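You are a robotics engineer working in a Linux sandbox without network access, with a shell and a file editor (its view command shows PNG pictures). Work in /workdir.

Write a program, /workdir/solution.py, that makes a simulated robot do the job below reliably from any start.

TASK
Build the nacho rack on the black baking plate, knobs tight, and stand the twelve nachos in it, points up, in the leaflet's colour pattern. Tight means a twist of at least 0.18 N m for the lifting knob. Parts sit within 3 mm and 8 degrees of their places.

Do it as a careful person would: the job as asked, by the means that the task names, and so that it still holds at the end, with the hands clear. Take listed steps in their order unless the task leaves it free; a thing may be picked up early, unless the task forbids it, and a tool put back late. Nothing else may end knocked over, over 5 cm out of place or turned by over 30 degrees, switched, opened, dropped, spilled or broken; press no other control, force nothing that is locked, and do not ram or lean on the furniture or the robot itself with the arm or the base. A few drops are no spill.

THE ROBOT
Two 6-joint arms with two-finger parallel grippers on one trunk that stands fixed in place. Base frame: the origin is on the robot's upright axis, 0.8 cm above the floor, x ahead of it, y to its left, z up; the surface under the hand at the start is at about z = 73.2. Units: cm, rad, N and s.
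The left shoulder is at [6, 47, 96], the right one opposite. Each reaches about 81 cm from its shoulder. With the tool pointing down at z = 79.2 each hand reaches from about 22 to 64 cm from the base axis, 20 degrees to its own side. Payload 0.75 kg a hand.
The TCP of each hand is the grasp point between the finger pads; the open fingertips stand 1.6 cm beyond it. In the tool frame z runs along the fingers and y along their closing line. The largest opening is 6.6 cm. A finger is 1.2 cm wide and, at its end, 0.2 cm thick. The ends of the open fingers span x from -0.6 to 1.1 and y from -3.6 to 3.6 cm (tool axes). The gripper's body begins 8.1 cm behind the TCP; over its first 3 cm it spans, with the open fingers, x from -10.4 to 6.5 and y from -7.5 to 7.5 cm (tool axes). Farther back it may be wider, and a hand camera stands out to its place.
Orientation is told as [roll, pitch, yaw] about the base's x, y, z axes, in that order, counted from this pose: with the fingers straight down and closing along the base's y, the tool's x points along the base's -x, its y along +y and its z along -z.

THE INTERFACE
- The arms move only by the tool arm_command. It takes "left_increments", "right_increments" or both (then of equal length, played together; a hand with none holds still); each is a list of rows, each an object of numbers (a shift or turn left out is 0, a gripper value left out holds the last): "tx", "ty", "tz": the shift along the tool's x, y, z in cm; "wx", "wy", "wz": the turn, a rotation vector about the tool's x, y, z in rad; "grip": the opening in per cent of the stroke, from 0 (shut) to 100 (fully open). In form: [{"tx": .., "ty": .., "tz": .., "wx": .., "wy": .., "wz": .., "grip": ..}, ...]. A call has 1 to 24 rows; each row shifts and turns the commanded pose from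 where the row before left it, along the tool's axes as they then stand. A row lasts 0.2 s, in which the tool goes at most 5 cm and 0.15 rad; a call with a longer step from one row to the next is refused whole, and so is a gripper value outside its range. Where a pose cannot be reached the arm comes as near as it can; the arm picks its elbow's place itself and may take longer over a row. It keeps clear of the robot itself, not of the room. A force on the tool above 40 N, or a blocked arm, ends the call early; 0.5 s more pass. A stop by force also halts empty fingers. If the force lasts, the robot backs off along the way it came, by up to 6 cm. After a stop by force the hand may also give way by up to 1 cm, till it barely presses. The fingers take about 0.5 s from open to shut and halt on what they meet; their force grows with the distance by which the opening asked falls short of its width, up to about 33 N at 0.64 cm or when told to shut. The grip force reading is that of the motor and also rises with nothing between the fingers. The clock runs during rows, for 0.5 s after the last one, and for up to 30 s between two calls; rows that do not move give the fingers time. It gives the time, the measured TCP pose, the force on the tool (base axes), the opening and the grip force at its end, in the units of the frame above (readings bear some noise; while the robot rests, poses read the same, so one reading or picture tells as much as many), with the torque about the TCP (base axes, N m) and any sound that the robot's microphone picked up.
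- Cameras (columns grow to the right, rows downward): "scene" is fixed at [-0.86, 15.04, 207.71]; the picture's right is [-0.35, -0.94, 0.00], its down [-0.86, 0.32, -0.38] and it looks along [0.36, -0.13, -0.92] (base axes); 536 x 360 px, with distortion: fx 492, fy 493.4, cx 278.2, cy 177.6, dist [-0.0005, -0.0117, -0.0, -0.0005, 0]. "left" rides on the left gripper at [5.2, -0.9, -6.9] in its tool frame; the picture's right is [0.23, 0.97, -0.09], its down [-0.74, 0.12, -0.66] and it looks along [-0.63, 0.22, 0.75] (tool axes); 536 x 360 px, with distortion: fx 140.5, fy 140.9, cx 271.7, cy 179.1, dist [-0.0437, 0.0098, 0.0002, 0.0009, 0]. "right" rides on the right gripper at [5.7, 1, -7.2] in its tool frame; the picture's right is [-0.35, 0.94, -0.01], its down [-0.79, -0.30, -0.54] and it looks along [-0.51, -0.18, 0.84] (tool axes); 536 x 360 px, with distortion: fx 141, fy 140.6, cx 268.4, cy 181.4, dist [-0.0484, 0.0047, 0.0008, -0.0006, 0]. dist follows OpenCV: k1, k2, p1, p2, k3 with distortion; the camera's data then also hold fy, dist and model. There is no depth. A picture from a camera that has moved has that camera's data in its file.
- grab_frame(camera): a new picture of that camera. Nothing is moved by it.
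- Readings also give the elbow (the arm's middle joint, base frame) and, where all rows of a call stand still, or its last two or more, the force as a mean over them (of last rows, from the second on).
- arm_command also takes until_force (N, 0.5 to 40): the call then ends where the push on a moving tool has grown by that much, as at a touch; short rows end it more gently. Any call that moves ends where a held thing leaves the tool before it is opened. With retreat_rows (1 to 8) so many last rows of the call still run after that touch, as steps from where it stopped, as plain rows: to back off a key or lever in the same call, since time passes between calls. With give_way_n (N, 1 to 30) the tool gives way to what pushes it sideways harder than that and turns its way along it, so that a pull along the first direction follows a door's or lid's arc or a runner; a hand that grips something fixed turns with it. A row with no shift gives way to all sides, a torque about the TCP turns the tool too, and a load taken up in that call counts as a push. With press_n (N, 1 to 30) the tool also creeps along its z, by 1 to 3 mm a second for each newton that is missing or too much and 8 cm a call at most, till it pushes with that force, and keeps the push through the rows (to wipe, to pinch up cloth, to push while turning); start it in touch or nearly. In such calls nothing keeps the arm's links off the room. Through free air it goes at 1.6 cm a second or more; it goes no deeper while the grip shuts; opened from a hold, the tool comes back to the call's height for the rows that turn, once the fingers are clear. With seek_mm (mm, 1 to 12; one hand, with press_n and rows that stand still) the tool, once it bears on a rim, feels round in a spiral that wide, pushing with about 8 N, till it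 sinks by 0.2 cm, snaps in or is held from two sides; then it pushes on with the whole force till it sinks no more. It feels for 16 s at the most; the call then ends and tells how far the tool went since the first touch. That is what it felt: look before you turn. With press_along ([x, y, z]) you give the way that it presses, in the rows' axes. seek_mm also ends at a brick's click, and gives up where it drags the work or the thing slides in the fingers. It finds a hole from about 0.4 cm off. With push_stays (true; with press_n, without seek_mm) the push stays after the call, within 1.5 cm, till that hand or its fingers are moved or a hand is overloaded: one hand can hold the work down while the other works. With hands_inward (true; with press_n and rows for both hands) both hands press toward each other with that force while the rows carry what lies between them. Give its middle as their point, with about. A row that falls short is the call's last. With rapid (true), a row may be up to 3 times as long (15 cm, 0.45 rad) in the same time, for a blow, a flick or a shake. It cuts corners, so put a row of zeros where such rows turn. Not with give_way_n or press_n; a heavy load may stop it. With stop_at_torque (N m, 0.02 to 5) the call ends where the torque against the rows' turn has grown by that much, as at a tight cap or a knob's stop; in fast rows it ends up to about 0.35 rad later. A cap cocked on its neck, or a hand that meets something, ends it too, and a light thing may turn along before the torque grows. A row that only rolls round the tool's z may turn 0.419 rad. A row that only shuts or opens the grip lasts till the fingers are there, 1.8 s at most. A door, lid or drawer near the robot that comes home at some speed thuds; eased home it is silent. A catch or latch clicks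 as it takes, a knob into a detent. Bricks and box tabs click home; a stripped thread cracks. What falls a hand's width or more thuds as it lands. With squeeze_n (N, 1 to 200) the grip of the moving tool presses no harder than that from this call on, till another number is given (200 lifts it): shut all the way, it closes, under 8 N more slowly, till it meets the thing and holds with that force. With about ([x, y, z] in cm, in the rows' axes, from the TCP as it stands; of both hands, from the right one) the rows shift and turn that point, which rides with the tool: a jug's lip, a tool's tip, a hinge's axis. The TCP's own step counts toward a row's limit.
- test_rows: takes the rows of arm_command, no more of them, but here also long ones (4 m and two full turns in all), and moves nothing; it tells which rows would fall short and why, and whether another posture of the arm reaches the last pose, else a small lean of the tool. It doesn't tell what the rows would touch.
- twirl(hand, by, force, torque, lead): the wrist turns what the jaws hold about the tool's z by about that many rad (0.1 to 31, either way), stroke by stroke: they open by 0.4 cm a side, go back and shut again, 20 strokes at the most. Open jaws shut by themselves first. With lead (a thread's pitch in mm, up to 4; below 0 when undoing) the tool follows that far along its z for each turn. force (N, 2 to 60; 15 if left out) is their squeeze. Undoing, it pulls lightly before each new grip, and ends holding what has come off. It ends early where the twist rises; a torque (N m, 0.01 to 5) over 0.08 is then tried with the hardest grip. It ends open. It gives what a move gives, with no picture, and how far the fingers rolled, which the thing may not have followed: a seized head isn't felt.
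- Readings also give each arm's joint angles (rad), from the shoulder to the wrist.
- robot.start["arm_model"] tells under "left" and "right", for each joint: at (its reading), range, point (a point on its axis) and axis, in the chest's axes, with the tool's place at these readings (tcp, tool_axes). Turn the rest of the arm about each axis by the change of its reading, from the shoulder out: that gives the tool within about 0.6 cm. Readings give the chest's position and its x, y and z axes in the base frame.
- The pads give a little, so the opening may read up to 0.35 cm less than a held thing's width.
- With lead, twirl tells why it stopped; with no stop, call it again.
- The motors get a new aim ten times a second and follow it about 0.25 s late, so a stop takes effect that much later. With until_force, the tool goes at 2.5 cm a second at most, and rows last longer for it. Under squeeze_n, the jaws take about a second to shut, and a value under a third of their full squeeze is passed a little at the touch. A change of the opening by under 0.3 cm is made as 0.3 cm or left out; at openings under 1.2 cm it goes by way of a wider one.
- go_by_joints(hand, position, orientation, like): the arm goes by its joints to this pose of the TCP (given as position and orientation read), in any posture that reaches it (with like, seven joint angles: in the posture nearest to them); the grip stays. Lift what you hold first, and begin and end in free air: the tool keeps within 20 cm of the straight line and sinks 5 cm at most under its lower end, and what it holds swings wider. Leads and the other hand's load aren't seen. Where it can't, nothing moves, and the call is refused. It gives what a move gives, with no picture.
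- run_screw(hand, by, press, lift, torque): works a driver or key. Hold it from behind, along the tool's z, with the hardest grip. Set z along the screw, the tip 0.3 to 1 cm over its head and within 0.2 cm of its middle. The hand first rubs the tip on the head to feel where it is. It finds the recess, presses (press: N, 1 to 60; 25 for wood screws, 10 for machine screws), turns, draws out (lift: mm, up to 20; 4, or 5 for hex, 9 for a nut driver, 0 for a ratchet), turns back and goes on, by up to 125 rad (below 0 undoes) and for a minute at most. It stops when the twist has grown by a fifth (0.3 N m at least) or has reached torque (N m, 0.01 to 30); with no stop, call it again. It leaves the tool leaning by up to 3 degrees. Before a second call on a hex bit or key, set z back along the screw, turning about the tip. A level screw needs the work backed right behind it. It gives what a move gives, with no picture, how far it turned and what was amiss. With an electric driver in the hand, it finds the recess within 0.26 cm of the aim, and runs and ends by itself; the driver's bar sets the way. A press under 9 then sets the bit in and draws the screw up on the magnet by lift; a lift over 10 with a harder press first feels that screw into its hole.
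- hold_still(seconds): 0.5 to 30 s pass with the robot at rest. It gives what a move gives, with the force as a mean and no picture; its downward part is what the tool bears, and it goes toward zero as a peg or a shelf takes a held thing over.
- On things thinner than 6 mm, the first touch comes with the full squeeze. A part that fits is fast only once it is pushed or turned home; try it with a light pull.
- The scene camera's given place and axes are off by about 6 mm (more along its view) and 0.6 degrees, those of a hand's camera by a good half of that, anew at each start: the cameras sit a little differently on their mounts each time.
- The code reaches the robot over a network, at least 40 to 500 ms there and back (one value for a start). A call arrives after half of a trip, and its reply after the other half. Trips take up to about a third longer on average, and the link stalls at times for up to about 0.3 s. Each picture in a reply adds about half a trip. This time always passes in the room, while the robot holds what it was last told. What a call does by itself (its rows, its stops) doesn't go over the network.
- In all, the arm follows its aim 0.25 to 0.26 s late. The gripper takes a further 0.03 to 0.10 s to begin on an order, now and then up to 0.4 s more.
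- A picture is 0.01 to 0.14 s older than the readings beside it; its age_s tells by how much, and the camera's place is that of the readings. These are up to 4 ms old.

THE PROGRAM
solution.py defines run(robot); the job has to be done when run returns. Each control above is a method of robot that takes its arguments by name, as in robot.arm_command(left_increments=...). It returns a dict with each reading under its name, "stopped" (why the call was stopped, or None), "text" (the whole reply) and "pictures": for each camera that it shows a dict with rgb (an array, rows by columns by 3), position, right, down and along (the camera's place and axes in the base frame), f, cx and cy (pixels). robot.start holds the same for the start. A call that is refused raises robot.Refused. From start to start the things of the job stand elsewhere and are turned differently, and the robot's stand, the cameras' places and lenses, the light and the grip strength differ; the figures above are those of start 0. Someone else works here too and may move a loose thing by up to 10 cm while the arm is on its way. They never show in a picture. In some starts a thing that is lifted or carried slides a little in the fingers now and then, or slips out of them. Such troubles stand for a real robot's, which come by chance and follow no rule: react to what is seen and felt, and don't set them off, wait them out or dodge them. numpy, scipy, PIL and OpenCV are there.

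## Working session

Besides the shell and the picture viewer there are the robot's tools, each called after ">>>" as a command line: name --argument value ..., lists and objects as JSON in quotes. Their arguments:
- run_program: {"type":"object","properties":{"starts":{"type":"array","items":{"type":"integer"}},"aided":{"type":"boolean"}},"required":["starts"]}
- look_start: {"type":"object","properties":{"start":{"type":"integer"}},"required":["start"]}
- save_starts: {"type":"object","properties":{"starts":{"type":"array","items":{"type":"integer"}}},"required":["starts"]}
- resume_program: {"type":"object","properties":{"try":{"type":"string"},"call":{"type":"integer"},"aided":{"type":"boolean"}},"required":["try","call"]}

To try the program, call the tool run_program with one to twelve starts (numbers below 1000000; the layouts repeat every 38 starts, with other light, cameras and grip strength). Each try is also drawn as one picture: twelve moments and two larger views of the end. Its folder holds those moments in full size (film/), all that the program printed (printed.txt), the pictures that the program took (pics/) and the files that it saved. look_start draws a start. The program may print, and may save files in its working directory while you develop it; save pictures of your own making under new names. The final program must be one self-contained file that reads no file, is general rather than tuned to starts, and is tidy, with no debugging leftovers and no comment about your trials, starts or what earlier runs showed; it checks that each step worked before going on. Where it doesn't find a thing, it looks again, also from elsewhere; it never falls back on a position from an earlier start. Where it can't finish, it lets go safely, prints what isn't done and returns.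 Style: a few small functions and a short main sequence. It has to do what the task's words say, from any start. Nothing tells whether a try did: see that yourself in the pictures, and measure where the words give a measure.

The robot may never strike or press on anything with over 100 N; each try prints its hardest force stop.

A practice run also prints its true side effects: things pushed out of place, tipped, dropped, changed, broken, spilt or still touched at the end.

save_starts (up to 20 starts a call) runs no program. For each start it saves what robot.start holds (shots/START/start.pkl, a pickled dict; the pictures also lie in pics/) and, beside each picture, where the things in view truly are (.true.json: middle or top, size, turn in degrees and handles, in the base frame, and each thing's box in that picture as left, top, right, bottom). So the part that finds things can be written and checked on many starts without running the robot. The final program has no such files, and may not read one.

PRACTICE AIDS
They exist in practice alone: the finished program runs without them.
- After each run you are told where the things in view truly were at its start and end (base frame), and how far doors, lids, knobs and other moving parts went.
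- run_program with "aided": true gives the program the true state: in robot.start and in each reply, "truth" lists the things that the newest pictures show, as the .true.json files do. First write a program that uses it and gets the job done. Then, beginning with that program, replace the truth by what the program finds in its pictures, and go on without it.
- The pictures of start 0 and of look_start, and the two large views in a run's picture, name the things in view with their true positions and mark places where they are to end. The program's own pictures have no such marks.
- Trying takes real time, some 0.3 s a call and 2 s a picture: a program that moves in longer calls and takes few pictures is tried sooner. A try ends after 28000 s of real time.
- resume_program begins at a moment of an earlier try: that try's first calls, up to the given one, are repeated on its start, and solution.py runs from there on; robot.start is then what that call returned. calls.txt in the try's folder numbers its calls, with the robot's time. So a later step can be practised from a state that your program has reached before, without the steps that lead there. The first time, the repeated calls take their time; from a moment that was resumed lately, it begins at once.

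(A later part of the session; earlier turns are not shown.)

```bash
cd /workdir && cat src/j_skills.py src/k_slide.py
```

```text
# ---------------------------------------------------------------- carrying things

# Upward forces, friction included, at which the hand counts as touching and as pressing.
LIGHT, FIRM = 5, 8
TIGHT = 0.35  # N m: the 0.18 that is asked, with room for the friction in the reading.


def hop(arm, goal):
    """Takes the tool to a pose, high enough for the hand and its load to pass over everything."""
    start, points, load = arm.tool.pose, hand_points(arm.width), arm.load
    if load:
        points = np.vstack([points, apply(inv(start), load.points)])
    heights = cv2.dilate(relief(arm.world), np.ones((11, 11))) + 2
    way = [start] + arm.line(arm.angles(start), arm.angles(goal), 2)
    low = max(pose[2, 3] - clearance(heights, apply(pose, points)) for pose in way)
    rise = [shift(z=low - start[2, 3]) @ start] if low > start[2, 3] + 0.3 else []
    arm.move(*rise, shift(z=max(low - goal[2, 3], 2)) @ goal, goal)


def offset(pose, goal):
    """How far a frame is up a goal's z axis, and the step that would put it squarely on that axis."""
    above = (inv(goal) @ pose)[2, 3]
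    return above, step_of(inv(pose) @ goal @ shift(z=above))


def close_in(arm, pose, goal, lever, tolerance, watched):
    """Brings a frame that rides with the tool down onto a goal in ever shorter steps; both are given by functions.

    Tells how far above and how far off to the side it ended, with a turn counted at the given lever.
    """
    for count in range(18):
        if count in (0, 2):
            check_present(arm, *watched)
        above, error = offset(pose(), goal())
        off = np.hypot(error[0], abs(error[1]) + lever * abs(error[5]))
        trace("close", above, off, error, arm.force)
        if above < (0.12 if off < tolerance else -0.08):
            break
        before = arm.angles(arm.reading)
        sink(arm, pose(), 0.7 * error, np.clip(above - 1.3, np.clip(0.6 * above, 0.03, 0.4), 0.7 if off > 0.4 else 1.5), lever)
        if arm.force @ goal()[:3, 2] > FIRM:
            return offset(pose(), goal())[0], off
        arm.anchor(before)
    return above, off


def sink(arm, pose, step, drop, lever):
    arm.nudge(pose, step - np.r_[0, 0, drop, 0, 0, 0], np.array([50, 50, 33, 80, 80 + 5 * lever, 50 * lever]))


def check_present(arm, *things):
    """Looks, and objects if one of the things is plainly not where it was."""
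    things = [thing for thing in things if thing.shape in COLOURS]
    view = arm.world.look(arm, *things)
    for thing in things:
        match = view.matches.get(thing)
        trace("  see", thing.shape.name, match and (match.count, match.share, match.quality, match.doubt))
        enough = 0.3 if thing.shape not in NACHOS else 0.15 * (thing.parent is arm.world.table)
        if match and match.count and match.share > 0.25 and match.quality < enough:
            raise Trouble(f"the {thing.shape.name} is not where it was")


def grips(arm, thing, grasp):
    width = thickness(thing, grasp)
    return max(0.05, width - 0.45) < arm.width < width + 0.5


def check_grip(arm, thing):
    if not grips(arm, thing, inv(thing.local)):
        raise Trouble(f"the {thing.shape.name} is not in the {arm.name} hand")


def reach_for(arm, thing, grasp):
    """Brings the tool to a pose on a thing: from as nearly above as its closing line allows, or head on to the other hand."""
    up = (0, 0, -1) if thing.held else (thing.pose @ grasp)[2, :3]
    lead = turn(y=np.arctan2(up[0], up[2]))

    def over(*heights):
        return [thing.pose @ grasp @ lead @ shift(z=height) @ inv(lead) for height in heights]

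    arm.move(*over(12, HOVER)) if thing.held else hop(arm, *over(HOVER))
    for _ in range(3):
        if close_in(arm, lambda: arm.tool.pose @ lead, lambda: thing.pose @ grasp @ lead, 2, 0.2, [thing, thing.parent])[0] < 0.6:
            return
        arm.move(*over(HOVER + 1.5, HOVER), pace=1.0)
    raise Trouble(f"the {arm.name} hand does not get down to the {thing.shape.name}")


def touch_down(arm):
    """Lowers the fingertips by a few millimetres more, or till they touch."""
    for _ in range(4):
        if arm.force[2] < LIGHT:
            sink(arm, arm.tool.pose, np.zeros(6), -0.16, 2)
            trace("touch", arm.tool.pose[2, 3] - arm.world.level, arm.force)


def take(arm, thing, grasp):
    arm.grip(opening(thing, grasp))
    reach_for(arm, thing, grasp)
    if by_edges(thing, grasp):
        touch_down(arm)
    arm.grip(0, squeeze_n=12 if by_edges(thing, grasp) else 200)
    slip = step_of(inv(arm.tool.pose) @ thing.pose @ grasp) * (1, 0, 1, 0, 1, 0)
    trace("grip", arm.width, slip)
    if thing.held and not grips(arm, thing, grasp):
        raise Trouble(f"the {arm.name} hand has missed the {thing.shape.name}")
    thing.put(arm.tool, frame(slip) @ inv(grasp), IN_HAND)
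    check_grip(arm, thing)


def lower(arm, thing, place, lever):
    """Goes on down till the thing is home or bears on something, and tells whether it has gone in."""
    for _ in range(16):
        above, error = offset(place.foot(thing), place.pose)
        entered = above < place.depth * thing.size - 0.45
        trace("lower", above, error, arm.force)
        if above < 0.08 or arm.force[2] > (FIRM if entered else LIGHT):
            break
        sink(arm, place.foot(thing), 0.7 * error, min(above + 0.05, 0.5 if entered else 0.3), lever)
    return -0.35 < above < (0.75 if thing.shape is KNOB else 0.35) and abs(error[1]) < 0.5


def feel_in(arm):
    """Rubs the held thing round on the rim of its place till it sinks in."""
    down = (-arm.tool.pose[2, :3]).tolist()
    reply = arm.send([{}] * 3, press_n=6, seek_mm=4, press_along=down)
    arm.command = arm.reading
    trace("seek", reply["stopped"], arm.force)


def set_down(arm, thing, place):
    """Lowers the held thing onto a place, and lifts it for a new try where it does not go in."""
    lever = 0.5 if thing.shape is KNOB else max(2, thing.shape.radius - 1)
    watched = [thing, place.parent] if place.depth else []
    entry = shift(z=place.depth * thing.size + 0.2)

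    def over(*heights):
        return [place.pose @ entry @ shift(z=height) @ place.way_round @ inv(thing.local) for height in heights]

    hop(arm, *over(2))
    for _ in range(4):
        check_grip(arm, thing)
        _, off = close_in(arm, lambda: place.foot(thing), lambda: place.pose @ entry, lever, 0.08 if place.depth else 1, watched)
        if not suits(inv(thing.local), thing.shape, place):
            raise Trouble(f"the {thing.shape.name} has shifted in the hand")
        if off < 0.2 or not place.depth:
            if lower(arm, thing, place, lever) or not place.depth:
                return
            feel_in(arm)
            check_present(arm, *watched)
            if lower(arm, thing, place, lever):
                return
        arm.move(*over(3, 1.6), pace=1.0)
    raise Trouble(f"the {thing.shape.name} does not go into its place")


def twist(arm):
    """Twists a seated knob bit by bit, and tells whether it has come to stand well over the twist that is asked."""
    arm.grip(0, squeeze_n=200)
    for count in range(25):
        if arm.rolled > 2.95 or arm.roll(0.05, 0.03, rests=2) or count > 5 and arm.moment[2] < 0.1:
            break
        trace("twist", "%.3f" % arm.rolled, arm.moment, arm.force, arm.width)
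        if arm.moment[2] > TIGHT:
            return True
    return False


def tighten(arm, knob, place):
    """Runs the held knob down its stud stroke by stroke, with a grip that slips before the thread can strip."""
    height = norm(knob.local[:3, 3])
    for stroke in range(14):
        arm.grip(0, squeeze_n=14)
        stopped = arm.roll(2.6 - arm.rolled, 0.4, ahead=0.08, stop_at_torque=0.1)
        trace("stroke", bool(stopped), arm.rolled, arm.moment, arm.force, arm.width, step_of(inv(place.pose) @ arm.tool.pose)[:3])
        check_grip(arm, knob)
        if stopped and knob.pose[2, 3] < place.pose[2, 3] + 0.25 and twist(arm):
            return
        if stopped or not stroke:
            arm.ease()
        arm.grip(3.8)
        knob.put(place.parent, shift(z=0.2) @ place.seat, spread(0.02, 0.3, 0.3, 0))
        place.parent.loosen(PLAY_LYING / 50)
        arm.roll(-2.85 - arm.rolled, 0.41)
        check_present(arm, knob, place.parent)
        error = apply(knob.pose, (0, 0, height)) - arm.tool.pose[:3, 3]
        trace("knob", step_of(inv(place.pose) @ knob.pose), error)
        if norm(error) > 0.15:
            arm.world.drive({arm: [shift(*error) @ arm.command]})
    raise Trouble("a knob does not get tight")


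def let_go(arm, thing, place):
    arm.ease()
    arm.grip(opening(thing, inv(thing.local)))
    if place.depth:
        thing.put(place.parent, place.seat, IN_SLOT if thing.shape in NACHOS else spread(0.03, 0.03, 0.1, 0.2))
        place.parent.loosen(PLAY_LYING / 50)
    else:
        lay_on_table(thing, place.foot(thing), 0.12, place.way_round)
    thing.fitted = thing.shape in NACHOS and place.depth > 0
    arm.move(shift(z=HOVER) @ arm.tool.pose, pace=1.0)
    check_present(arm, thing, thing.parent)
    trace("left", place.miss(thing), step_of(inv(place.pose) @ thing.pose))
    if place.depth and place.miss(thing) < 0.25:
        thing.fit(place.parent, place.seat)


def lay_on_table(thing, foot, doubt, way_round=np.eye(4)):
    """Notes that a thing lies on the table under an upright frame, within a share of its usual play."""
    thing.put(thing.world.table, shift(*foot[:2, 3]) @ turn(z=yaw_of(foot)) @ way_round, np.zeros(6))
    thing.loosen(doubt * thing.world.play(thing))


def make_way(world, *working):
    for arm in world.arms:
        if arm not in working and norm(arm.tool.pose[:3, 3] - rest_pose(world, arm)[:3, 3]) > 5:
            hop(arm, rest_pose(world, arm))


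def pass_over(giver, thing):
    """Hands a thing to the other hand, which takes it by its top."""
    _, pose, grasp = meeting(giver, thing, inv(thing.local))
    if pose is None:
        raise Trouble(f"the {thing.shape.name} cannot be handed over")
    width = opening(thing, inv(thing.local))
    hop(giver, pose @ inv(thing.local))
    check_present(giver, thing)
    take(giver.other, thing, grasp)
    giver.grip(width)
    giver.move(giver.tool.pose @ shift(z=-4), pace=1.0)
    check_present(giver, thing)
    giver.move(giver.tool.pose @ shift(z=-8))
    make_way(giver.world, giver.other)


def show(arm):
    """Holds a nacho up for the other hand's camera, which sees its face, and tells whether that has found it."""
    world, nacho = arm.world, arm.load
    make_way(world, arm)
    hop(arm, downward(36, 8 * arm.side, world.level + 15))
    arm.other.grip(6.6)
    hop(arm.other, downward(36, -6 * arm.side, world.level + 17, 90 * arm.side, 45))
    nacho.loosen(world.play(nacho))
    match = world.look(arm.other, nacho).matches[nacho]
    trace("shown", match.quality, match.share, match.step[:6])
    make_way(world, arm)
    return match.sound


def carry(world, way):
    _, thing, arm, grasp, place = way
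    trace("CARRY", thing.shape.name, thing.pose[:3, 3], "to", place and place.pose[:3, 3], arm.name, way[0], grasp[:3, 3], grasp[:3, 2])
    make_way(world, arm)
    if not thing.held:
        take(arm, thing, grasp)
    on_stud = thing.shape is KNOB and place and place.depth
    if not (on_stud and place.miss(thing) < 1):
        if arm.tool.pose[2, 3] < world.level + 10:
            arm.move(shift(z=HOVER) @ arm.tool.pose, pace=1.0)
        if not place:
            return pass_over(arm, thing)
        set_down(arm, thing, place)
    if on_stud:
        tighten(arm, thing, place)
    let_go(arm, thing, place)


def back_off(world):
    """Frees the hands of whatever they do not carry, and draws them clear of the work and of each other."""
    for arm in sorted(world.arms, key=lambda arm: bool(arm.load)):
        load = arm.load
        if load and not grips(arm, load, inv(load.local)):
            load.lose()
        elif load and load.shape is KNOB and world.plate.distance(load.pose[:3, 3]) < 0.1:
            load.put(world.plate, inv(world.plate.pose) @ load.pose, np.zeros(6))
        if not arm.load:
            arm.grip(arm.width + 1.2 * arm.squeezing)
        if arm.tool.pose[2, 3] < world.level + 12:
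            arm.move(shift(z=6) @ arm.tool.pose, pace=1.0)
        elif norm((arm.tool.pose - arm.other.tool.pose)[:3, 3]) < 15:
            arm.move(arm.tool.pose @ shift(z=-9), pace=1.0)


def clear_hands(world):
    """Lays down what the hands carry, except for a nacho whose place in the fingers can be made out."""
    for arm in world.arms:
        if arm.load and not (arm.load.shape in NACHOS and arm.width < 1 and show(arm)):
            lay_aside(world, arm.load)
    make_way(world)
    for arm in world.arms:
        if not arm.load:
            arm.grip(6.6)


def lay_aside(world, thing, kept_free=np.False_):
    way = way_aside(world, thing, kept_free)
    if way.cost < np.inf:
        carry(world, way)


# ---------------------------------------------------------------- bringing the plate and the boards within reach

def between(start, end, count):
    """Poses on the way between two that differ by a shift and a turn about the upright."""
    way, angle = end[:3, 3] - start[:3, 3], yaw_of(end @ inv(start))
    return [shift(*(start[:3, 3] + share * way)) @ turn(z=share * angle) @ shift(*-start[:3, 3]) @ start
            for share in np.linspace(0, 1, count + 1)[1:]]


def swept(thing, goal, margin):
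    """The cells that a thing passes over as it slides to a goal."""
    corners = thing.shape.bodies[0] * thing.size
    corners = corners + np.sign(corners) * (margin, margin, 0)
    cells = np.transpose(cells_of(np.vstack([apply(pose, corners) for pose in [thing.pose] + between(thing.pose, goal, 2)])))
    return cv2.fillConvexPoly(np.zeros(CELLS.shape[:2], np.uint8), cv2.convexHull(np.int32(cells[:, ::-1])), 1) > 0


def wrist_gaps(world, poses, lean):
    """For each arm and each of some upright poses: how far out the wrist is when the hand leans in their plane."""
    wrists = np.array(poses) @ [(WRIST * np.sin(lean), -WRIST * np.sin(lean)), (0, 0), (22, 22), (1, 1)]
    return np.array([norm(wrists[:, :3] - arm.shoulder[:, None], axis=1).min(1) for arm in world.arms])


def berths(world, thing, unreach, movable=()):
    """Poses to slide a thing to, best first: within reach, on the table, and with little in the way."""
    room = cv2.distanceTransform(np.uint8(relief(world, [thing, *thing.parts, *movable]) < world.level + 0.1), cv2.DIST_L2, 3) * CELL
    inland = cv2.distanceTransform(world.surface, cv2.DIST_L2, 3) * CELL
    border, start, found = thing.shape.skins[0][::2] * thing.size, thing.pose, []
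    loose = [(0.7, cells_of(other.points[::9])) for other in movable]
    loose += [(20, cells_of(nacho.points)) for nacho in world.all(*NACHOS) if nacho.parent is world.table]
    goals = [(shift(x, y) @ start @ turn(z=yaw * DEG), np.hypot(x, y) / 12 + abs(yaw) / 25)
             for x, y, yaw in grid(np.arange(-24, 7, 1.5), range(-16, 17, 2), range(-30, 31, 15))]
    for cost, goal in sorted(((cost + unreach(goal), goal) for goal, cost in goals), key=cost_of)[:500]:
        squeeze = [(1 - room[cells_of(apply(pose, border))]).clip(0) ** 2 for pose in between(start, goal, 6)]
        lane = swept(thing, goal, 1.2)
        cost += 0.15 * np.sum(squeeze) + 0.3 * (inland[cells_of(apply(goal, border))] < 0.5).sum()
        found.append((cost + sum(price * lane[cells].any() for price, cells in loose), goal))
    return [goal for _, goal in sorted(found, key=cost_of)]


def best_handle(arm, thing, goal, handles, heights, width):
    """Of pairs of a cost and a pose on a thing, the one that is easiest for an arm all the way to a goal."""
    best = np.inf, None
    for cost, handle in handles:
        rolls = []
        for pose in (thing.pose, goal):
            if cost < best[0]:
                cost += strain(arm, pose @ handle, heights, width)
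                rolls.append(arm.angles(pose @ handle)[5])
        if cost < best[0] and np.ptp(rolls) < 2:
            best = cost, handle
    return best


def clear_lane(world, thing, goal):
    """Lays aside the small parts that a sliding thing would meet."""
    lane = swept(thing, goal, 1.2)
    for other in world.all(KNOB, BAR, RAIL):
        if other.parent is world.table and lane[cells_of(other.points)].any():
            lay_aside(world, other, lane)


def plate_handles(world, goal, width):
    """For each arm a pose on a post or knob, one at each end of the plate."""
    plate, choices = world.plate, []
    heights = relief(world, [plate] + [part for part in plate.parts if part.shape is KNOB])
    for arm, x in itertools.product(world.arms, (-END, END)):
        stacked = sum(part.shape in (BAR, KNOB) and part.local[0, 3] * x > 0 for part in plate.parts)
        for y in [0] if stacked else (ROWS[0], 0, ROWS[3]):
            spot = np.multiply((x, y, 2.0 + 1.3 * stacked), plate.size)
            handles = [((pitch / 40) ** 2 + abs(y) / 10, grasp_at(*spot, yaw * arm.side - yaw_of(plate.pose) / DEG, pitch))
                       for pitch, yaw in grid((0, 20, 30, 40, 50), range(-90, -19, 15))]
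            cost, handle = best_handle(arm, plate, goal, handles, heights, width)
            choices.append((cost - 0.1 * arm.side * apply(plate.pose, spot)[1], arm, x, handle))
    pairs = [(a[0] + b[0], {a[1]: a[3], b[1]: b[3]}) for a, b in itertools.combinations(choices, 2)
             if a[1] is not b[1] and a[2] != b[2]]
    cost, handles = min(pairs, key=cost_of)
    if cost == np.inf:
        raise Trouble("the plate is out of reach")
    return handles


def draw_plate(world, plate, goal):
    """Takes the plate with both hands and draws it over the table."""
    width = 4.2 if any(part.shape is KNOB for part in plate.parts) else 2.0
    handles = plate_handles(world, goal, width)
    for arm, handle in handles.items():
        arm.grip(width)
        reach_for(arm, plate, handle)
    for arm in handles:
        arm.grip(0, squeeze_n=200)
        trace("post", arm.width)
        if arm.width < 0.2:
            raise Trouble(f"the {arm.name} hand has missed the plate's post")
    way = between(plate.pose, goal, 2)
    attempt(world, lambda _: world.drive({arm: arm.route([pose @ handle for pose in way], 0.7) for arm, handle in handles.items()}))
    trace("drawn", [(arm.force, step_of(inv(goal) @ arm.tool.pose @ inv(handle))) for arm, handle in handles.items()])
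    lay_on_table(plate, np.average([arm.tool.pose @ inv(handle) for arm, handle in handles.items()], axis=0,
                                   weights=[arm.width + 0.01 for arm in handles]), 0.5)
    world.drive({arm: arm.route([arm.tool.pose], 1) for arm in handles})
    for arm in handles:
        arm.grip(width + 0.5)
    world.drive({arm: arm.route([shift(z=9) @ arm.tool.pose], 2) for arm in handles})
    for arm in handles:
        arm.grip(6.6)
        check_present(arm, plate)


def fetch_plate(world):
    """Brings the plate to where the hands reach all its slots."""
    plate = world.plate
    slots = np.array([place.seat for _, place in nacho_places(world)])

    def unreach(pose):
        gaps = wrist_gaps(world, pose @ slots, 30 * DEG)
        too_far, too_near = (gaps.min(0) - 56).clip(0).sum(), (28 - (pose @ slots)[:, 0, 3]).clip(0).sum()
        return 0.25 * (gaps - 58).clip(0, 1.5).sum() + 2 * (too_far + too_near) + 3 * max(gaps.max(0).min() - 57, 0)

    for _ in range(5):
        goal = berths(world, plate, unreach, [thing for thing in world.all(RAIL, BAR, KNOB) if thing.parent is world.table])[0]
        trace("PLATE", plate.pose[:3, 3], goal[:3, 3], yaw_of(goal) / DEG, unreach(plate.pose), unreach(goal))
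        if unreach(plate.pose) < unreach(goal) + 2.5:
            return
        clear_lane(world, plate, goal)
        draw_plate(world, plate, goal)


def slide_board(world, board, goal):
    """Presses the fingertips on a board and slides it over the table."""
    here, there = relief(world), relief(world, [board, *board.parts])
    hand = hand_points(5.0)
    handles = [((pitch / 30) ** 2 + np.hypot(x, y) / 2, grasp_at(x, y, 1.5 * board.size + 0.2, yaw, pitch))
               for x, y, yaw, pitch in grid((-3, 0, 3), (-2, 0, 2), range(0, 360, 30), (0, 15, 30))]
    handles = sorted((pair for pair in handles if clearance(here, apply(board.pose @ pair[1], hand)) > 0), key=cost_of)
    (cost, handle), arm = min(((best_handle(arm, board, goal, handles, there, 5.0), arm) for arm in world.arms),
                              key=lambda choice: choice[0][0])
    if cost == np.inf:
        raise Trouble("a board is out of reach")
    trace("BOARD", board.pose[:3, 3], goal[:3, 3], yaw_of(goal @ inv(board.pose)) / DEG, cost, handle[:3])
    make_way(world, arm)
    arm.grip(5.0)
    reach_for(arm, board, handle)
    press = dict(press_n=5, press_along=(-arm.tool.pose[2, :3]).tolist())
    lead = shift(*(goal - board.pose)[:2, 3] * 1.3 / max(1, norm((goal - board.pose)[:2, 3])))
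    way = arm.route([pose @ handle for pose in between(board.pose, lead @ goal, 2)], 0.9)
    world.drive({arm: [arm.command] * 4 + way}, **press)
    trace("slid", arm.force, step_of(inv(goal) @ arm.tool.pose @ inv(handle)))
    lay_on_table(board, arm.tool.pose @ inv(handle), 1)
    arm.move(shift(z=9) @ arm.tool.pose, pace=1.5)
    check_present(arm, board)
    trace("board", step_of(inv(goal) @ board.pose))


def fetch_board(world, board):
    """Slides a board nearer if any of its nachos is out of reach."""
    slots = np.array([nacho.local for nacho in board.parts])

    def unreach(pose):
        return ((wrist_gaps(world, pose @ slots, 25 * DEG).min(0) - 57.5).clip(0) ** 2).sum()

    if len(slots) and wrist_gaps(world, board.pose @ slots, 25 * DEG).min(0).max() > 58.7:
        goal = berths(world, board, unreach)[0]
        if unreach(goal) < unreach(board.pose) - 0.5:
            world.homes.setdefault(board, board.pose)
            slide_board(world, board, goal)


def strayed_boards(world):
    """The boards that are still away from where they stood, the last moved first."""
    return [board for board, home in list(world.homes.items())[::-1] if board.found
            and (norm((board.pose - home)[:2, 3]) > 3 or abs(np.sin(yaw_of(board.pose @ inv(home)))) > 0.33)]
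```

```bash
cd /workdir && for f in build.sh ed.py exp/x_main.py exp/x_drop.py exp/mock.py exp/at.py exp/rp.py exp/tt.sh exp/lg.py exp/replay.py exp/dry.py exp/x_state.py exp/x_res.py exp/mkstate.py mont.py; do echo "### $f"; cat $f; done; ls runs | tail -30
```

```text
### build.sh
#!/bin/bash
# usage: build.sh [extra file appended after the sources] ; OUT=file to write elsewhere
cd /workdir; cat src/[a-z]_*.py $@ > ${OUT:-solution.py}
python lint.py ${OUT:-solution.py} | grep -v "UNDEFINED trace"; true
### ed.py
def sub(f,*pairs):
    f='/workdir/'+f; s=open(f).read()
    for a,b in zip(pairs[::2],pairs[1::2]):
        if a not in s: print('NOT FOUND in',f,':',a[:70]); continue
        s=s.replace(a,b)
    open(f,'w').write(s)
def cut(f,a,b,new):
    """replace from a up to (not including) b; b=None: to the end"""
    f='/workdir/'+f; s=open(f).read(); i=s.index(a); j=len(s) if b is None else s.index(b,i+1)
    open(f,'w').write(s[:i]+new+s[j:])
### exp/x_main.py
import pickle, time, traceback, zlib, sys
np.set_printoptions(precision=2,suppress=True,linewidth=200)
CAP=2600
class Cap(Exception): pass
def export(W):
    N=W.nodes
    return dict(scale=W.scale,cov=np.float64(W.covariance),maps=(getattr(W,'surface',None),W.hills),arms=[{k:getattr(a,k) for k in('mount','gain','command','reading','width')} for a in W.arms],homes={N.index(b):h for b,h in getattr(W,'homes',{}).items()},
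      nodes=[(n.shape and n.shape.name,N.index(n.parent) if n.parent else None,n.local,n.span,n.fitted) for n in N])
STATES={}; _shoot=World.shoot
def shoot(W,arm):
    if isinstance(W.robot,Spy): STATES[len(W.robot.log)+1]=(sys._getframe(1+(sys._getframe(2).f_code.co_name=='look_closely')).f_code.co_name,zlib.compress(pickle.dumps(export(W)),1))
    return _shoot(W,arm)
World.shoot=shoot
class Spy:
    def __init__(s,r): s.r=r; s.start=r.start; s.Refused=r.Refused; s.log=[]; s.t=0; s.calls=0
    def __getattr__(s,name):
        def f(**kw):
            if s.t>CAP: raise Cap
            out=getattr(s.r,name)(**kw); s.t=out.get('time_s',s.t); rec=dict(out)
            if rec.get('pictures'): rec['pictures']={k:dict(p,rgb=cv2.imencode('.png',p['rgb'])[1]) for k,p in rec['pictures'].items()}
            s.log.append((name,kw,rec))
            odd=[l for l in out.get('text','').split('\n') if 'sound' in l.lower() or 'out of reach' in l]
            if out.get('stopped') or odd: trace('!!',out.get('stopped'),odd)
            return out
        return f
LINES=[]; SPY=[None]
def fmt(a):
    if isinstance(a,(float,np.floating)): return '%.2f'%a
    if isinstance(a,(tuple,list)): return '('+' '.join(map(fmt,a))+')'
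    if isinstance(a,np.ndarray) and a.shape==(6,): a=a*[1,1,1,1/DEG,1/DEG,1/DEG]
    if isinstance(a,np.ndarray): return '['+' '.join('%.2f'%x for x in a.ravel())+']'
    return str(a)
def trace(*a):
    s=SPY[0]; LINES.append('%d t%.0f '%((len(s.log),s.t) if s else (0,0))+' '.join(map(fmt,a)))
job=run
def run(robot):
    robot=SPY[0]=Spy(robot); t0=time.process_time()
    try: job(robot)
    except Exception as e: trace(traceback.format_exc()); print('EXC',repr(e)[:200])
    finally:
        print('calls',len(robot.log),'t %.0f cpu %.0f'%(robot.t,time.process_time()-t0))
        open('trace.txt','w').write('\n'.join(LINES)+'\n'); pickle.dump(dict(start=dict(robot.start),log=robot.log),open('log.pkl','wb')); pickle.dump(STATES,open('states.pkl','wb'))
### exp/x_drop.py
def drop(W,thing,xy,height,lean=0,pitch=0):
    holds=holds_of(W,thing)
    if not holds: return
    _,arm,g=holds[0]; make_way(W,arm); take(arm,thing,g); arm.move(shift(z=5)@arm.tool.pose,pace=1.5)
    if xy is None: xy=next(s.pose[:2,3] for s in free_spots(W,thing) if all(norm(s.pose[:2,3]-u)>14 for u in USED))
    USED.append(xy); H=relief(W); P=[shift(*xy,W.level+height)@scaled(arm.tool.pose,0)@turn(x=s*lean*DEG)@turn(y=s*pitch*DEG) for s in(1,-1)]
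    p=min(P,key=lambda p:min(strain(arm,p,H,6.6),50)+norm(arm.wrist(p))/10)
    hop(arm,arm.reachable(p)); arm.grip(6.6); thing.lose(); trace('DROP',thing.shape.name,p[:3,3]); arm.move(shift(z=5)@arm.tool.pose)
USED=[]
def nearest(W,shape): return min(W.all(shape),key=lambda t:min(norm(t.middle-(32,25*s,75)) for s in(1,-1)))
def job(robot):
    W=World(robot); back_off(W); clear_hands(W); survey(W)
    def go(*a,**k):
        if not attempt(W,lambda W:drop(W,*a,**k)): attempt(W,back_off)
    go(nearest(W,GREEN),None,12,lean=15)
    y=nearest(W,YELLOW); go(y,y.parent.pose[:2,3] if y.parent.shape else None,12,lean=10)
    go(nearest(W,RED),W.plate.pose[:2,3]-(3,0),11,lean=10)
    go(nearest(W,KNOB),None,7,pitch=45)
    go(nearest(W,RAIL),None,8,lean=50)
    attempt(W,back_off,clear_hands,survey)
    for thing in W.things:
        if thing.shape in NACHOS and thing.parent is W.table:
            def fix(W):
                for _ in range(3):
                    if not thing.fitted:
                        way=way_to(W,thing,free_slots(W),True)
                        if way is NO_WAY: raise Trouble('no way '+thing.shape.name)
                        carry(W,way)
            if not attempt(W,fix): attempt(W,back_off,empty_hands,clear_hands)
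        elif not thing.upright:
            def fix(W):
                for _ in range(3):
                    if not thing.upright or thing.held:
                        way=way_aside(W,thing) if thing.held else way_to(W,thing,list(itertools.islice(free_spots(W,thing),4)),True)
                        if way is NO_WAY: raise Trouble('no way '+thing.shape.name)
                        carry(W,way)
            if not attempt(W,fix): attempt(W,back_off,empty_hands,clear_hands)
### exp/mock.py
# ideal kinematic robot (with backlash) for exercising the motion code offline; pictures are blank
import sys; sys.path[:0]=['/workdir/exp']; ARGS=sys.argv[1:]; sys.argv=sys.argv[:1]
exec(open('/workdir/exp/dry.py').read().split('OUT=[]')[0])
from scipy.spatial.transform import Rotation as Ro
from scipy.spatial import cKDTree
class Mock:
    class Refused(Exception): pass
    def __init__(s,W):
        s.W=W; s.start=W.robot.start; s.cmd={a:a.reading for a in W.arms}; s.q={a:a.angles(a.reading) for a in W.arms}; s.w={a:6.6 for a in W.arms}; s.t=0; s.notes=set()
    def grab_frame(s,camera):
        a=s.W.arms[camera=='right']; P=a.pose_of(s.q[a])@a.mount; p=s.start['pictures'][camera]; s.t+=.5
        return dict(pictures={camera:dict(p,rgb=p['rgb']*0,position=P[:3,3],right=P[:3,0],down=P[:3,1],along=P[:3,2])})
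    def note(s,*a):
        k=(a[0],sys._getframe(5).f_code.co_name,sys._getframe(6).f_code.co_name)
        if k not in s.notes: s.notes.add(k); print('   NOTE',k[1:],*a)
    def arm_command(s,**kw):
        r=dict(stopped=None); n=max(len(kw.get(a.name+'_increments',[])) for a in s.W.arms); s.t+=.9+.2*n; assert 0<n<=24
        for k in range(n):
            for a in s.W.arms:
                for row in kw.get(a.name+'_increments',[])[k:k+1]:
                    st=np.array([row.get(x,0) for x in('tx','ty','tz','wx','wy','wz')],float)
                    if np.linalg.norm(st[:3])>5 or np.linalg.norm(st[3:])>(.419 if 'wx' not in row else .15): raise s.Refused('long row %s'%st)
                    s.cmd[a]=s.cmd[a]@S.frame(st); q=a.angles(s.cmd[a])
                    if abs(q-s.q[a]).max()>.6 or abs(q[3::2]).max()>3.05 or q[4]>2.19 or q[4]<.15: s.note('joint',a.name,s.q[a],q)
                    q=q+S.SAG; s.q[a]=np.clip(s.q[a],q-S.BACKLASH,q+S.BACKLASH)
                    if 'grip' in row:
                        line=S.apply(a.tool.pose,S.grid((0,.15,.3,.7),np.arange(-3.3,3.3,.03),(.3,.9,1.05,1.2,1.35,1.5)))
                        w=[np.ptp((S.apply(np.linalg.inv(a.tool.pose),line[m]))[:,1]) for t in s.W.things for m in [t.distance(line)<0] if m.any()]
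                        s.w[a]=max([row['grip']*.066]+[min(x,1.8 if 1.9<x<2.2 else 9) for x in w])
            P=[a.pose_of(s.q[a]) for a in s.W.arms]
            if np.linalg.norm((P[0]-P[1])[:3,3])<30:
                H=[S.apply(p,S.hand_points(round(s.w[a],1))) for p,a in zip(P,s.W.arms)]; d=cKDTree(H[0]).query(H[1],distance_upper_bound=1)[0].min()
                if d<.4: s.note('hands',d,P[0][:3,3],P[1][:3,3])
        for a in s.W.arms:
            P=a.pose_of(s.q[a]); h=a.name
            r.update({h+'_position':P[:3,3],h+'_orientation':Ro.from_matrix(P[:3,:3]*(-1,1,-1)).as_euler('xyz'),h+'_ft_force':[0,0,0],h+'_moment':[0,0,.4],h+'_width':s.w[a],h+'_gripper_force':0})
        if 'stop_at_torque' in kw: r['stopped']='torque'
        return r
def mock(n):
    W=load(n); W.robot=Mock(W); return W
S.check_present=lambda *a:None
if __name__=='__main__':
    for n in map(int,ARGS):
        W=mock(n); t0=time.time(); ok=S.attempt(W,S.back_off,S.clear_hands,S.build,S.tidy,S.back_off,S.clear_hands); print(n,ok,'sim %.0f cpu %.0f'%(W.robot.t,time.time()-t0),flush=True)
### exp/at.py
# helpers: world of the current sol.py at a stored state of a run
import sys; sys.path[:0]=['/workdir/exp','/workdir']
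import pickle,zlib,functools,numpy as np,cv2
import replay as R; from rp import dec
S=R.S; exec(open('/workdir/exp/x_state.py').read(),S.__dict__); ST0=pickle.load(open('/workdir/shots/0/start.pkl','rb'))
@functools.lru_cache(1)
def data(run): return pickle.load(open(f'/workdir/runs/{run}/log.pkl','rb'))['log'],pickle.load(open(f'/workdir/runs/{run}/states.pkl','rb'))
def state(run,i): return pickle.loads(zlib.decompress(data(run)[1][i][1]))
def world(run,i): return S.restore(S.World(R.R0(ST0)),state(run,i))
def view(W,run,i):
    n,kw,r=data(run)[0][i-1]; arm=W.arms[kw['camera']=='right']; return S.View(arm,dec(r)['pictures'][arm.name])
def surveys(run):
    L,T=data(run); out=[]
    for i in sorted(T):
        if T[i][0]=='look_round':
            if out and i-out[-1][-1]<=3 and len(out[-1])<28: out[-1].append(i)
            else: out.append([i])
    return out
def survey_views(run,idx,W=None):
    W=W or world(run,idx[0]); L=data(run)[0]; V=[]
    for i in idx:
        r=next(r for n,k,r in L[i-1::-1] if n!='grab_frame')
        for a in W.arms: a.read(r)
        V.append(view(W,run,i))
    return W,V
### exp/rp.py
# deterministic replay of a logged run with the solution that made it (or SOL=file); overlays at given log indices (1-based as in trace)
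import sys,os,pickle,importlib.util,numpy as np,cv2,time
sys.path[:0]=['/workdir','/workdir/exp']
from ov import draw,drawm
from mont import mont
class End(BaseException): pass
def dec(r):
    r=dict(r)
    if r.get('pictures'): r['pictures']={k:dict(p,rgb=cv2.imdecode(p['rgb'],1)) for k,p in r['pictures'].items()}
    return r
def load(run,sol=None):
    sp=importlib.util.spec_from_file_location('S',sol or os.environ.get('SOL') or f'runs/{run}/solution.py'); S=importlib.util.module_from_spec(sp); sp.loader.exec_module(S)
    return S,pickle.load(open(f'runs/{run}/log.pkl','rb'))
class Robot:
    class Refused(Exception): pass
    def __init__(s,D,end): s.start=D['start']; s.L=D['log']; s.log=[]; s.end=min(end,len(s.L)); s.t=0
    def __getattr__(s,name):
        def f(**kw):
            i=len(s.log)
            if i>=s.end: raise End
            if s.L[i][0]!=name or kw.get('camera')!=s.L[i][1].get('camera'): print('diverged at',i,name,s.L[i][0]); raise End
            s.log.append(0); s.t=s.L[i][2].get('time_s',s.t); return dec(s.L[i][2])
        return f
def replay(S,D,end,hook):
    R=S.SPY[0]=Robot(D,end); look=S.World.look
    def lk(W,arm,*a,**k):
        v=look(W,arm,*a,**k); hook(len(R.log),W,v); return v
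    S.World.look=lk
    try: S.job(R)
    except End: pass
    except S.Trouble as e: print('Trouble',e)
if __name__=='__main__':
    run=sys.argv[1]; idx=list(map(int,sys.argv[2:])); S,D=load(run); ims=[]; f=float(os.environ.get('F',1.5))
    idx=[next((j+1 for j in range(i-1,len(D['log'])) if D['log'][j][0]=='grab_frame'),0) for i in idx]
    def lab(im,i): cv2.putText(im,str(i),(3,18),0,.6,(0,255,255),2); ims.append(im)
    def hook(i,W,v):
        if i in idx: lab(drawm(S,v,f),i)
    if os.environ.get('RAW'):
        for i in idx: lab(cv2.resize(list(dec(D['log'][i-1][2])['pictures'].values())[0]['rgb'][...,::-1],None,fx=f,fy=f,interpolation=cv2.INTER_CUBIC),i)
    else: replay(S,D,max(idx),hook)
    if os.environ.get('CROP','1')=='1': ims=[im[:int(250*f),int(90*f):int(440*f)] for im in ims]
    mont(ims,'v/a.png',int(os.environ.get('C',3)))
### exp/tt.sh
#!/bin/bash
# tt.sh RUN lo hi [grep -v pattern]
awk -v a=$2 -v b=$3 '$1>=a && $1<=b' /workdir/runs/$1/trace.txt | grep -v "${4:-confirm\|  slot\|racked}" | sed 's/; the commanded pose.*//' | cut -c1-170
### exp/lg.py
# lg.py RUN lo hi [names] : calls, with truth of things whose name contains one of names
import sys,pickle,numpy as np
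np.set_printoptions(precision=2,suppress=True,linewidth=200)
D=pickle.load(open(f'/workdir/runs/{sys.argv[1]}/log.pkl','rb')); names=sys.argv[4:]; last={}
for i in range(int(sys.argv[2]),int(sys.argv[3])+1):
    n,kw,r=D['log'][i-1]; s='%d t%.0f %s '%(i,r.get('time_s',0),n[:4])
    for h in ('left','right'):
        if h+'_increments' in kw:
            rows=kw[h+'_increments']; s+='%s n%d %s pos%s f%s w%.2f g%.0f '%(h[0],len(rows),'grip%.0f'%rows[0]['grip'] if 'grip' in rows[0] else '',np.array(r[h+'_position']),np.array(r[h+'_ft_force']),r[h+'_width'],r[h+'_gripper_force'])
    s+=str({k:v for k,v in kw.items() if 'incr' not in k and k!='press_along'} or '')+' '+str(r.get('stopped') or '')[:60]+' '.join(l for l in r.get('text','').split('\n') if 'sound' in l.lower() or 'hear' in l.lower())
    print(s)
    for t in r.get('truth') or []:
        key=(t['name'],tuple(np.round(t['centre'],1)))
        if any(x in t['name'] for x in names) and key not in last: last[key]=1; print('      ',t['name'],t['centre'],t['yaw'],t['size'],t['foot_top_z'])
### exp/replay.py
import sys,time; sys.path[:0]=['/workdir','/workdir/exp']
import sol as S, pickle, numpy as np, cv2, glob
from ov import draw,drawm
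from mont import mont
from tr import truth
np.set_printoptions(precision=2,suppress=True,linewidth=200)
SH={'baking plate':S.PLATE,'slotted rail':S.RAIL,'clamp bar':S.BAR,'beetroot nacho':S.NACHOS[0],'spinach nacho':S.NACHOS[1],'corn nacho':S.NACHOS[2]}
def tpose(t): return S.shift(*t['centre'][:2],t['foot_top_z'][0])@S.turn(z=(t['yaw']+90*(t['name']=='clamp bar'))*S.DEG)
class R0:
    def __init__(s,st): s.start=st
S.trace=lambda *a:None
def show(*a): print(*[('%.2f'%x if isinstance(x,float) else x) for x in a])
def views(path,W=None,lo=0,n=16):
    from rp import dec
    D=pickle.load(open(path,'rb'))
    if 'pics' in D:
        k=int(path.split('start')[1].split('/')[0]); n=99
        D=dict(start=pickle.load(open(f'/workdir/shots/{k}/start.pkl','rb')),log=[e for p in D['pics'] if p['cam']!='scene' for e in [('a',{},p['st']),('grab_frame',dict(camera=p['cam']),dict(pictures={p['cam']:p['pic']}))]])
    W=W or S.World(R0(D['start'])); V=[]
    for name,kw,rep in D['log'][lo:D.get('n')]:
        if name=='grab_frame':
            if list(rep['pictures'].values())[0]['rgb'].ndim<3: rep=dec(rep)
            arm=W.arms[kw['camera']=='right']; V.append(S.View(arm,rep['pictures'][arm.name]))
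            if len(V)>=n: break
        elif 'left_position' in rep:
            for a in W.arms: a.read(rep)
    return W,V
def errs(W,n):
    TT=[t for t in truth(n%38) if t['name'] in SH]
    P=np.array([tpose(t)[:3,3] for t in TT]); Q=np.array([min((x.pose[:3,3] for x in W.all(SH[t['name']])),key=lambda q:np.linalg.norm(q-p),default=np.zeros(3)) for t,p in zip(TT,P)])
    d=Q-P; r=P-P.mean(0); t=np.c_[-r[:,1],r[:,0],0*r[:,0]]; m=np.median(d,0); a=(t*(d-m)).sum()/(t*t).sum()
    return np.r_[m,a/S.DEG],np.linalg.norm(d-m-a*t,axis=1)
def topview(W,f=2,title=''):
    im=np.dstack([W.surface*60,(W.hills==0)*W.surface*90+W.surface*60,W.surface*60]).astype(np.uint8); im=cv2.resize(im,None,fx=f,fy=f,interpolation=0)
    col={'plate':(30,30,30),'board':(60,140,200),'rail':(255,255,255),'bar':(200,200,255),'knob':(0,60,255),'red nacho':(0,0,160),'green nacho':(0,255,0),'yellow nacho':(0,255,255),'leaflet':(255,120,0)}
    for name,c in col.items():
      for x in W.nodes:
        if x.shape and x.found and x.shape.name==name:
            p=(S.apply(x.pose,x.shape.corners*x.size)[:,:2]-S.CELLS[0,0,:2])/S.CELL*f; h=cv2.convexHull(np.int32(p[:,::-1]))
            cv2.polylines(im,[h],True,c,1) if name=='leaflet' else cv2.fillConvexPoly(im,h,c)
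    im=np.ascontiguousarray(im[::-1,::-1]); cv2.putText(im,title,(3,16),0,.6,(0,255,255),2); return im
if __name__=='__main__':
    ims=[]
    if len(sys.argv)==2: S.trace=show
    for a in sys.argv[1:]:
        n=int(a.split('start')[1].strip('/')); t0=time.time(); W,V=views(a+'/log.pkl',n=int(__import__('os').environ.get('N',16))); S.find_all(W,V); g,e=errs(W,n)
        print(n,'%.0fs'%(time.time()-t0),[len(W.all(s)) for s in S.COLOURS],g,'max %.2f'%e.max(),'loose',[round(np.degrees(np.arccos(x.pose[2,2]))) for x in W.all(*S.NACHOS) if x.parent is W.table],flush=True)
        cv2.imwrite(f'/tmp/top{n%38:02}.png',topview(W,1,str(n%38)))
        pickle.dump(dict(scale=W.scale,table=W.table.pose[2,3],hills=W.hills,surface=W.surface,things=[(x.shape.name,x.pose,x.parent.shape.name if x.parent.shape else None) for x in W.things]),open(f'/workdir/lay/{n%38}.pkl','wb'))
### exp/dry.py
# dry run of the planner on stored layouts
import sys; sys.path[:0]=['/workdir/exp']
from replay import *
SHN={s.name:s for s in S.COLOURS}
def load(n):
    L=pickle.load(open(f'lay/{n}.pkl','rb')); W=S.World(R0(pickle.load(open('shots/0/start.pkl','rb')))); W.scale=L['scale']; W.table.local[2,3]=L['table']; W.surface,W.hills=L['surface'],L['hills']
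    for name,pose,par in L['things']:
        p=min(W.all(S.BOARD),key=lambda b:np.linalg.norm(b.middle-pose[:3,3])) if par else W.table
        x=W.lost(SHN[name])[0]; x.fit(p,np.linalg.inv(p.pose)@pose); x.fitted=bool(par)
    return W
OUT=[]
def carry(W,way):
    c,thing,arm,g,pl=way; thing.put(pl.parent,pl.seat,np.zeros(6)); thing.fitted=pl.depth>0
    OUT.append('%s%s%d%s'%(thing.shape.name[:2] if thing.shape not in S.NACHOS else thing.shape.name[0],arm.name[0].upper(),round(-np.degrees(np.arcsin(g[2,0]))),'/%d>t'%np.degrees(np.arcsin(g[2,1])) if abs(g[2,1])>.01 else '' if pl.parent.shape is S.PLATE else '>b' if pl.parent.shape else '>t'))
class Done(Exception): pass
def stop(*a,**k): raise Done
def wrap(f):
    def g(W,thing,goal):
        try: f(W,thing,goal)
        except Done: pass
        OUT.append('%s(%.0f,%.0f,%.0f)'%(thing.shape.name.upper(),*(goal-thing.pose)[:2,3],np.degrees(S.yaw_of(goal@np.linalg.inv(thing.pose))))); thing.put(W.table,np.linalg.inv(W.table.pose)@goal,np.zeros(6)); IM[-1].append(topview(W,1))
    return g
S.carry=carry; S.Arm.grip=stop; S.make_way=lambda *a:None; S.draw_plate=wrap(S.draw_plate); S.slide_board=wrap(S.slide_board); S.trace=lambda *a:None; IM=[]
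for n in map(int,sys.argv[1:]):
    W=load(n); OUT.clear(); t0=time.time(); IM.append([topview(W,1,str(n))])
    try: S.build(W); S.tidy(W)
    except S.Trouble as e: OUT.append('TROUBLE '+str(e))
    IM[-1].append(topview(W,1)); print(n,'%.0fs'%(time.time()-t0),len(OUT),' '.join(OUT),flush=True)
mont([im for r in IM for im in (r[0],r[1],r[max(len(r)-2,2) if len(r)>2 else 1])],'v/a.png',6,.7)
### exp/x_state.py
def export(W):
    N=W.nodes
    return dict(scale=W.scale,cov=W.covariance,maps=(getattr(W,'surface',None),W.hills),arms=[{k:getattr(a,k) for k in('mount','gain','command','reading','width')} for a in W.arms],homes={N.index(b):h for b,h in getattr(W,'homes',{}).items()},
      nodes=[(n.shape and n.shape.name,N.index(n.parent) if n.parent else None,n.local,n.span,n.fitted) for n in N])
def restore(W,st):
    left=list(W.nodes); M=[]
    for name,*_ in st['nodes']: M.append(next(n for n in left if (n.shape and n.shape.name)==name)); left.remove(M[-1])
    for a,d in zip(W.arms,st['arms']): a.mount,a.gain,a.command=d['mount'],d['gain'],d['command']; a.stand(d['reading'],d['width'])
    for n,(name,par,local,span,fit) in zip(M,st['nodes']): n.local,n.parent,n.fitted=local,None if par is None else M[par],fit
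    i=np.r_[tuple(n.span for n in M)+(-1,)]; j=np.r_[tuple(n[3] for n in st['nodes'])+(-1,)]
    W.covariance[:]=0; W.covariance[np.ix_(i,i)]=st['cov'][np.ix_(j,j)]
    W.scale=st['scale']; W.surface,W.hills=st['maps']; W.homes={M[k]:h for k,h in st['homes'].items()}; return W
def imported(robot,st):
    robot.start=dict(robot.start,pictures={c:robot.grab_frame(camera=c)['pictures'][c] for c in('left','right')}); return restore(World(robot),st)
### exp/x_res.py
def job(robot):
    global twist
    W=imported(robot,STATE); N=[0]
    def tw(arm):
        N[0]+=1
        arm.ease(); arm.grip(3.8); arm.roll(-2-arm.rolled,.41)
        if N[0]==2:
            for tq in (0.25,0.25):
                r=W.call(robot.twirl,hand=arm.name,by=3,torque=tq,lead=1); arm.command=arm.reading
                trace('TWIRL',[l for l in r['text'].split('\n') if not l.startswith(('left_','right_','chest'))],arm.rolled)
        arm.grip(0,squeeze_n=200)
        for k in range(50 if N[0]==1 else 10):
            r=arm.send([{'wz':.03}]*(2 if k<25 else 4)+[{}]*2)
            trace("twist", "%.3f" % arm.rolled, arm.moment, arm.force, arm.width)
            if k%2==0: W.shoot(arm)
            if arm.rolled>2.9: break
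        arm.command=arm.reading
        return True
    twist=tw
    for step in list(steps(W))[2:3]: fill(W,step)
### exp/mkstate.py
# mkstate.py RUN CALL -> /tmp/state.py (embedded world state for resume_program)
import sys,zlib,base64,pickle,sv
open('/tmp/state.py','w').write('import zlib,base64\nSTATE=pickle.loads(zlib.decompress(base64.b64decode(%r)))\n'%base64.b64encode(zlib.compress(pickle.dumps(sv.state(sys.argv[1],int(sys.argv[2]))))))
### mont.py
import cv2, numpy as np, sys
def mont(files,out='v/a.png',cols=3,f=1.0):
    ims=[]
    for p in files:
        im=cv2.imread(p) if isinstance(p,str) else p
        im=cv2.resize(im,None,fx=f,fy=f,interpolation=cv2.INTER_CUBIC if f>=1 else cv2.INTER_AREA)
        if isinstance(p,str): cv2.putText(im,p.split('/')[-1][:-4],(3,14),0,0.5,(0,255,255),1)
        ims.append(im)
    while len(ims)%cols: ims.append(np.zeros_like(ims[0]))
    cv2.imwrite(out,np.vstack([np.hstack(ims[i:i+cols]) for i in range(0,len(ims),cols)]))
if __name__=='__main__':
    mont(sys.argv[4:],sys.argv[1],int(sys.argv[2]),float(sys.argv[3]))
007_start2
007_start38
008_start38
009_start38
010_start38
010_start40
011_start0
011_start1
012_start1
013_start1
014_start21
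015_start21
016_start1
017_start1
018_start1
019_start0
019_start10
019_start14
019_start2
019_start3
019_start5
019_start6
019_start8
020_start1
020_start12
020_start4
020_start9
021_start1
021_start4
021_start9
```

```bash
cd /workdir && ls runs | tr '\n' ' '; du -sh runs; df -h /workdir | tail -1; cat exp/ov.py; cat tr.py; cat /tmp/t2.py | head -50
```

```text
003_start0 004_start11 004_start19 004_start21 005_start19 006_start0 006_start10 006_start14 006_start17 006_start21 006_start22 006_start25 006_start27 006_start29 006_start32 006_start35 006_start4 007_start1 007_start2 007_start38 008_start38 009_start38 010_start38 010_start40 011_start0 011_start1 012_start1 013_start1 014_start21 015_start21 016_start1 017_start1 018_start1 019_start0 019_start10 019_start14 019_start2 019_start3 019_start5 019_start6 019_start8 020_start1 020_start12 020_start4 020_start9 021_start1 021_start4 021_start9 2.2G	runs
/dev/vda        252G  3.8G   78G   5% /
import cv2, numpy as np
from numpy.linalg import inv
from scipy.spatial import ConvexHull
def draw(S,view,nodes,f=2,hull=False,crop=None):
    im=cv2.resize(np.ascontiguousarray(view.picture['rgb'][...,::-1]),None,fx=f,fy=f,interpolation=cv2.INTER_CUBIC)
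    for n in nodes:
        if not n.shape: continue
        T=inv(view.pose)@n.pose; s=n.size
        r=n.shape.edges
        if len(r):
            sight=inv(T)[:3,3]-r[:,:3]*s; r=r[((sight*r[:,6:9]).sum(1)>0)&((sight*r[:,9:12]).sum(1)<0)]
            P=r[:,:3]*s
        else: P=np.zeros((0,3))
        if hull or not len(n.shape.edges):
            r=np.array(sum((S.outline(b,1,.3) for b in n.shape.bodies),[])); sight=inv(T)[:3,3]-r[:,:3]*s; r=r[((sight*r[:,6:9]).sum(1)>0)&((sight*r[:,9:12]).sum(1)<0)]; P=np.vstack([P,r[:,:3]*s])
        px=view.project(S.apply(T,P)); px=px[view.within(px,0)]
        for u,v in (px+.5)*f-.5: cv2.circle(im,(int(u*16),int(v*16)),8 if f<3 else 14,(255,0,255),-1,cv2.LINE_AA,4)
    if crop is not None:
        c=view.project(S.apply(inv(view.pose),np.array(crop[0]))); w,h=crop[1]
        im=cv2.getRectSubPix(im,(int(w*f),int(h*f)),tuple(map(float,(c+.5)*f)))
    return im

def drawm(S,view,f=2,crop=None):
    im=cv2.resize(np.ascontiguousarray(view.picture['rgb'][...,::-1]),None,fx=f,fy=f,interpolation=cv2.INTER_CUBIC)
    for n,m in view.matches.items():
        if not m or not m.count: continue
        px=view.pixels(S.apply(n.pose,m.rows[:,:3]*n.size))
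        for (u,v),ok in zip((px+.5)*f-.5,m.fits): cv2.circle(im,(int(u*16),int(v*16)),8 if f<3 else 14,(255,0,0) if ok>.5 else (0,0,255),-1,cv2.LINE_AA,4)
    if crop is not None:
        c=view.pixels(np.array(crop[0])); w,h=crop[1]
        im=cv2.getRectSubPix(im,(int(w*f),int(h*f)),tuple(map(float,(c+.5)*f)))
    return im
import json,glob
def truth(i):
    out={}
    for c in ['scene','left','right']:
        for t in json.load(open(f'/workdir/shots/{i}/pics/000_{c}.true.json'))['things']:
            out[(t['name'],tuple(t.get('centre',t.get('top',[]))))]=t
    return list(out.values())
import sys; sys.path[:0]=['/workdir/exp']
from mock import *
exec(open('/workdir/exp/x_drop.py').read(),S.__dict__)
W=mock(1); S.clear_hands(W); S.drop(W,S.nearest(W,S.RAIL),None,8,lean=50); S.drop(W,S.nearest(W,S.KNOB),None,7,pitch=45)
for shape,face in((S.GREEN,1),(S.RAIL,1),(S.RAIL,2),(S.KNOB,1),(S.KNOB,3),(S.KNOB,2),(S.BAR,1)):
    W=mock(1); S.clear_hands(W); t=W.all(shape)[0]; sp=next(S.free_spots(W,t,face=face)); t.put(W.table,sp.local@sp.way_round,np.zeros(6)); t0=time.time()
    V=S.look_closely(W,t.middle); print(shape.name,face,t.middle,[v.arm.name[0] for v in V],W.robot.t)
    for k in range(4):
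        if t.upright and not t.held: break
        way=S.way_to(W,t,S.free_slots(W) if shape in S.NACHOS else list(S.itertools.islice(S.free_spots(W,t),4)),True); S.carry(W,way); print('  ',way.cost,way.arm.name,way.place and way.place.pose[:3,3],W.robot.t)
        if t.held and shape in S.NACHOS: print(S.show(way.arm.other))
    spot=t.middle; t.lose(); S.place_stray(W,V,t,spot); S.find_strays(W,V,shape) if 0 else list(S.stray_spots(W,V,shape))
```

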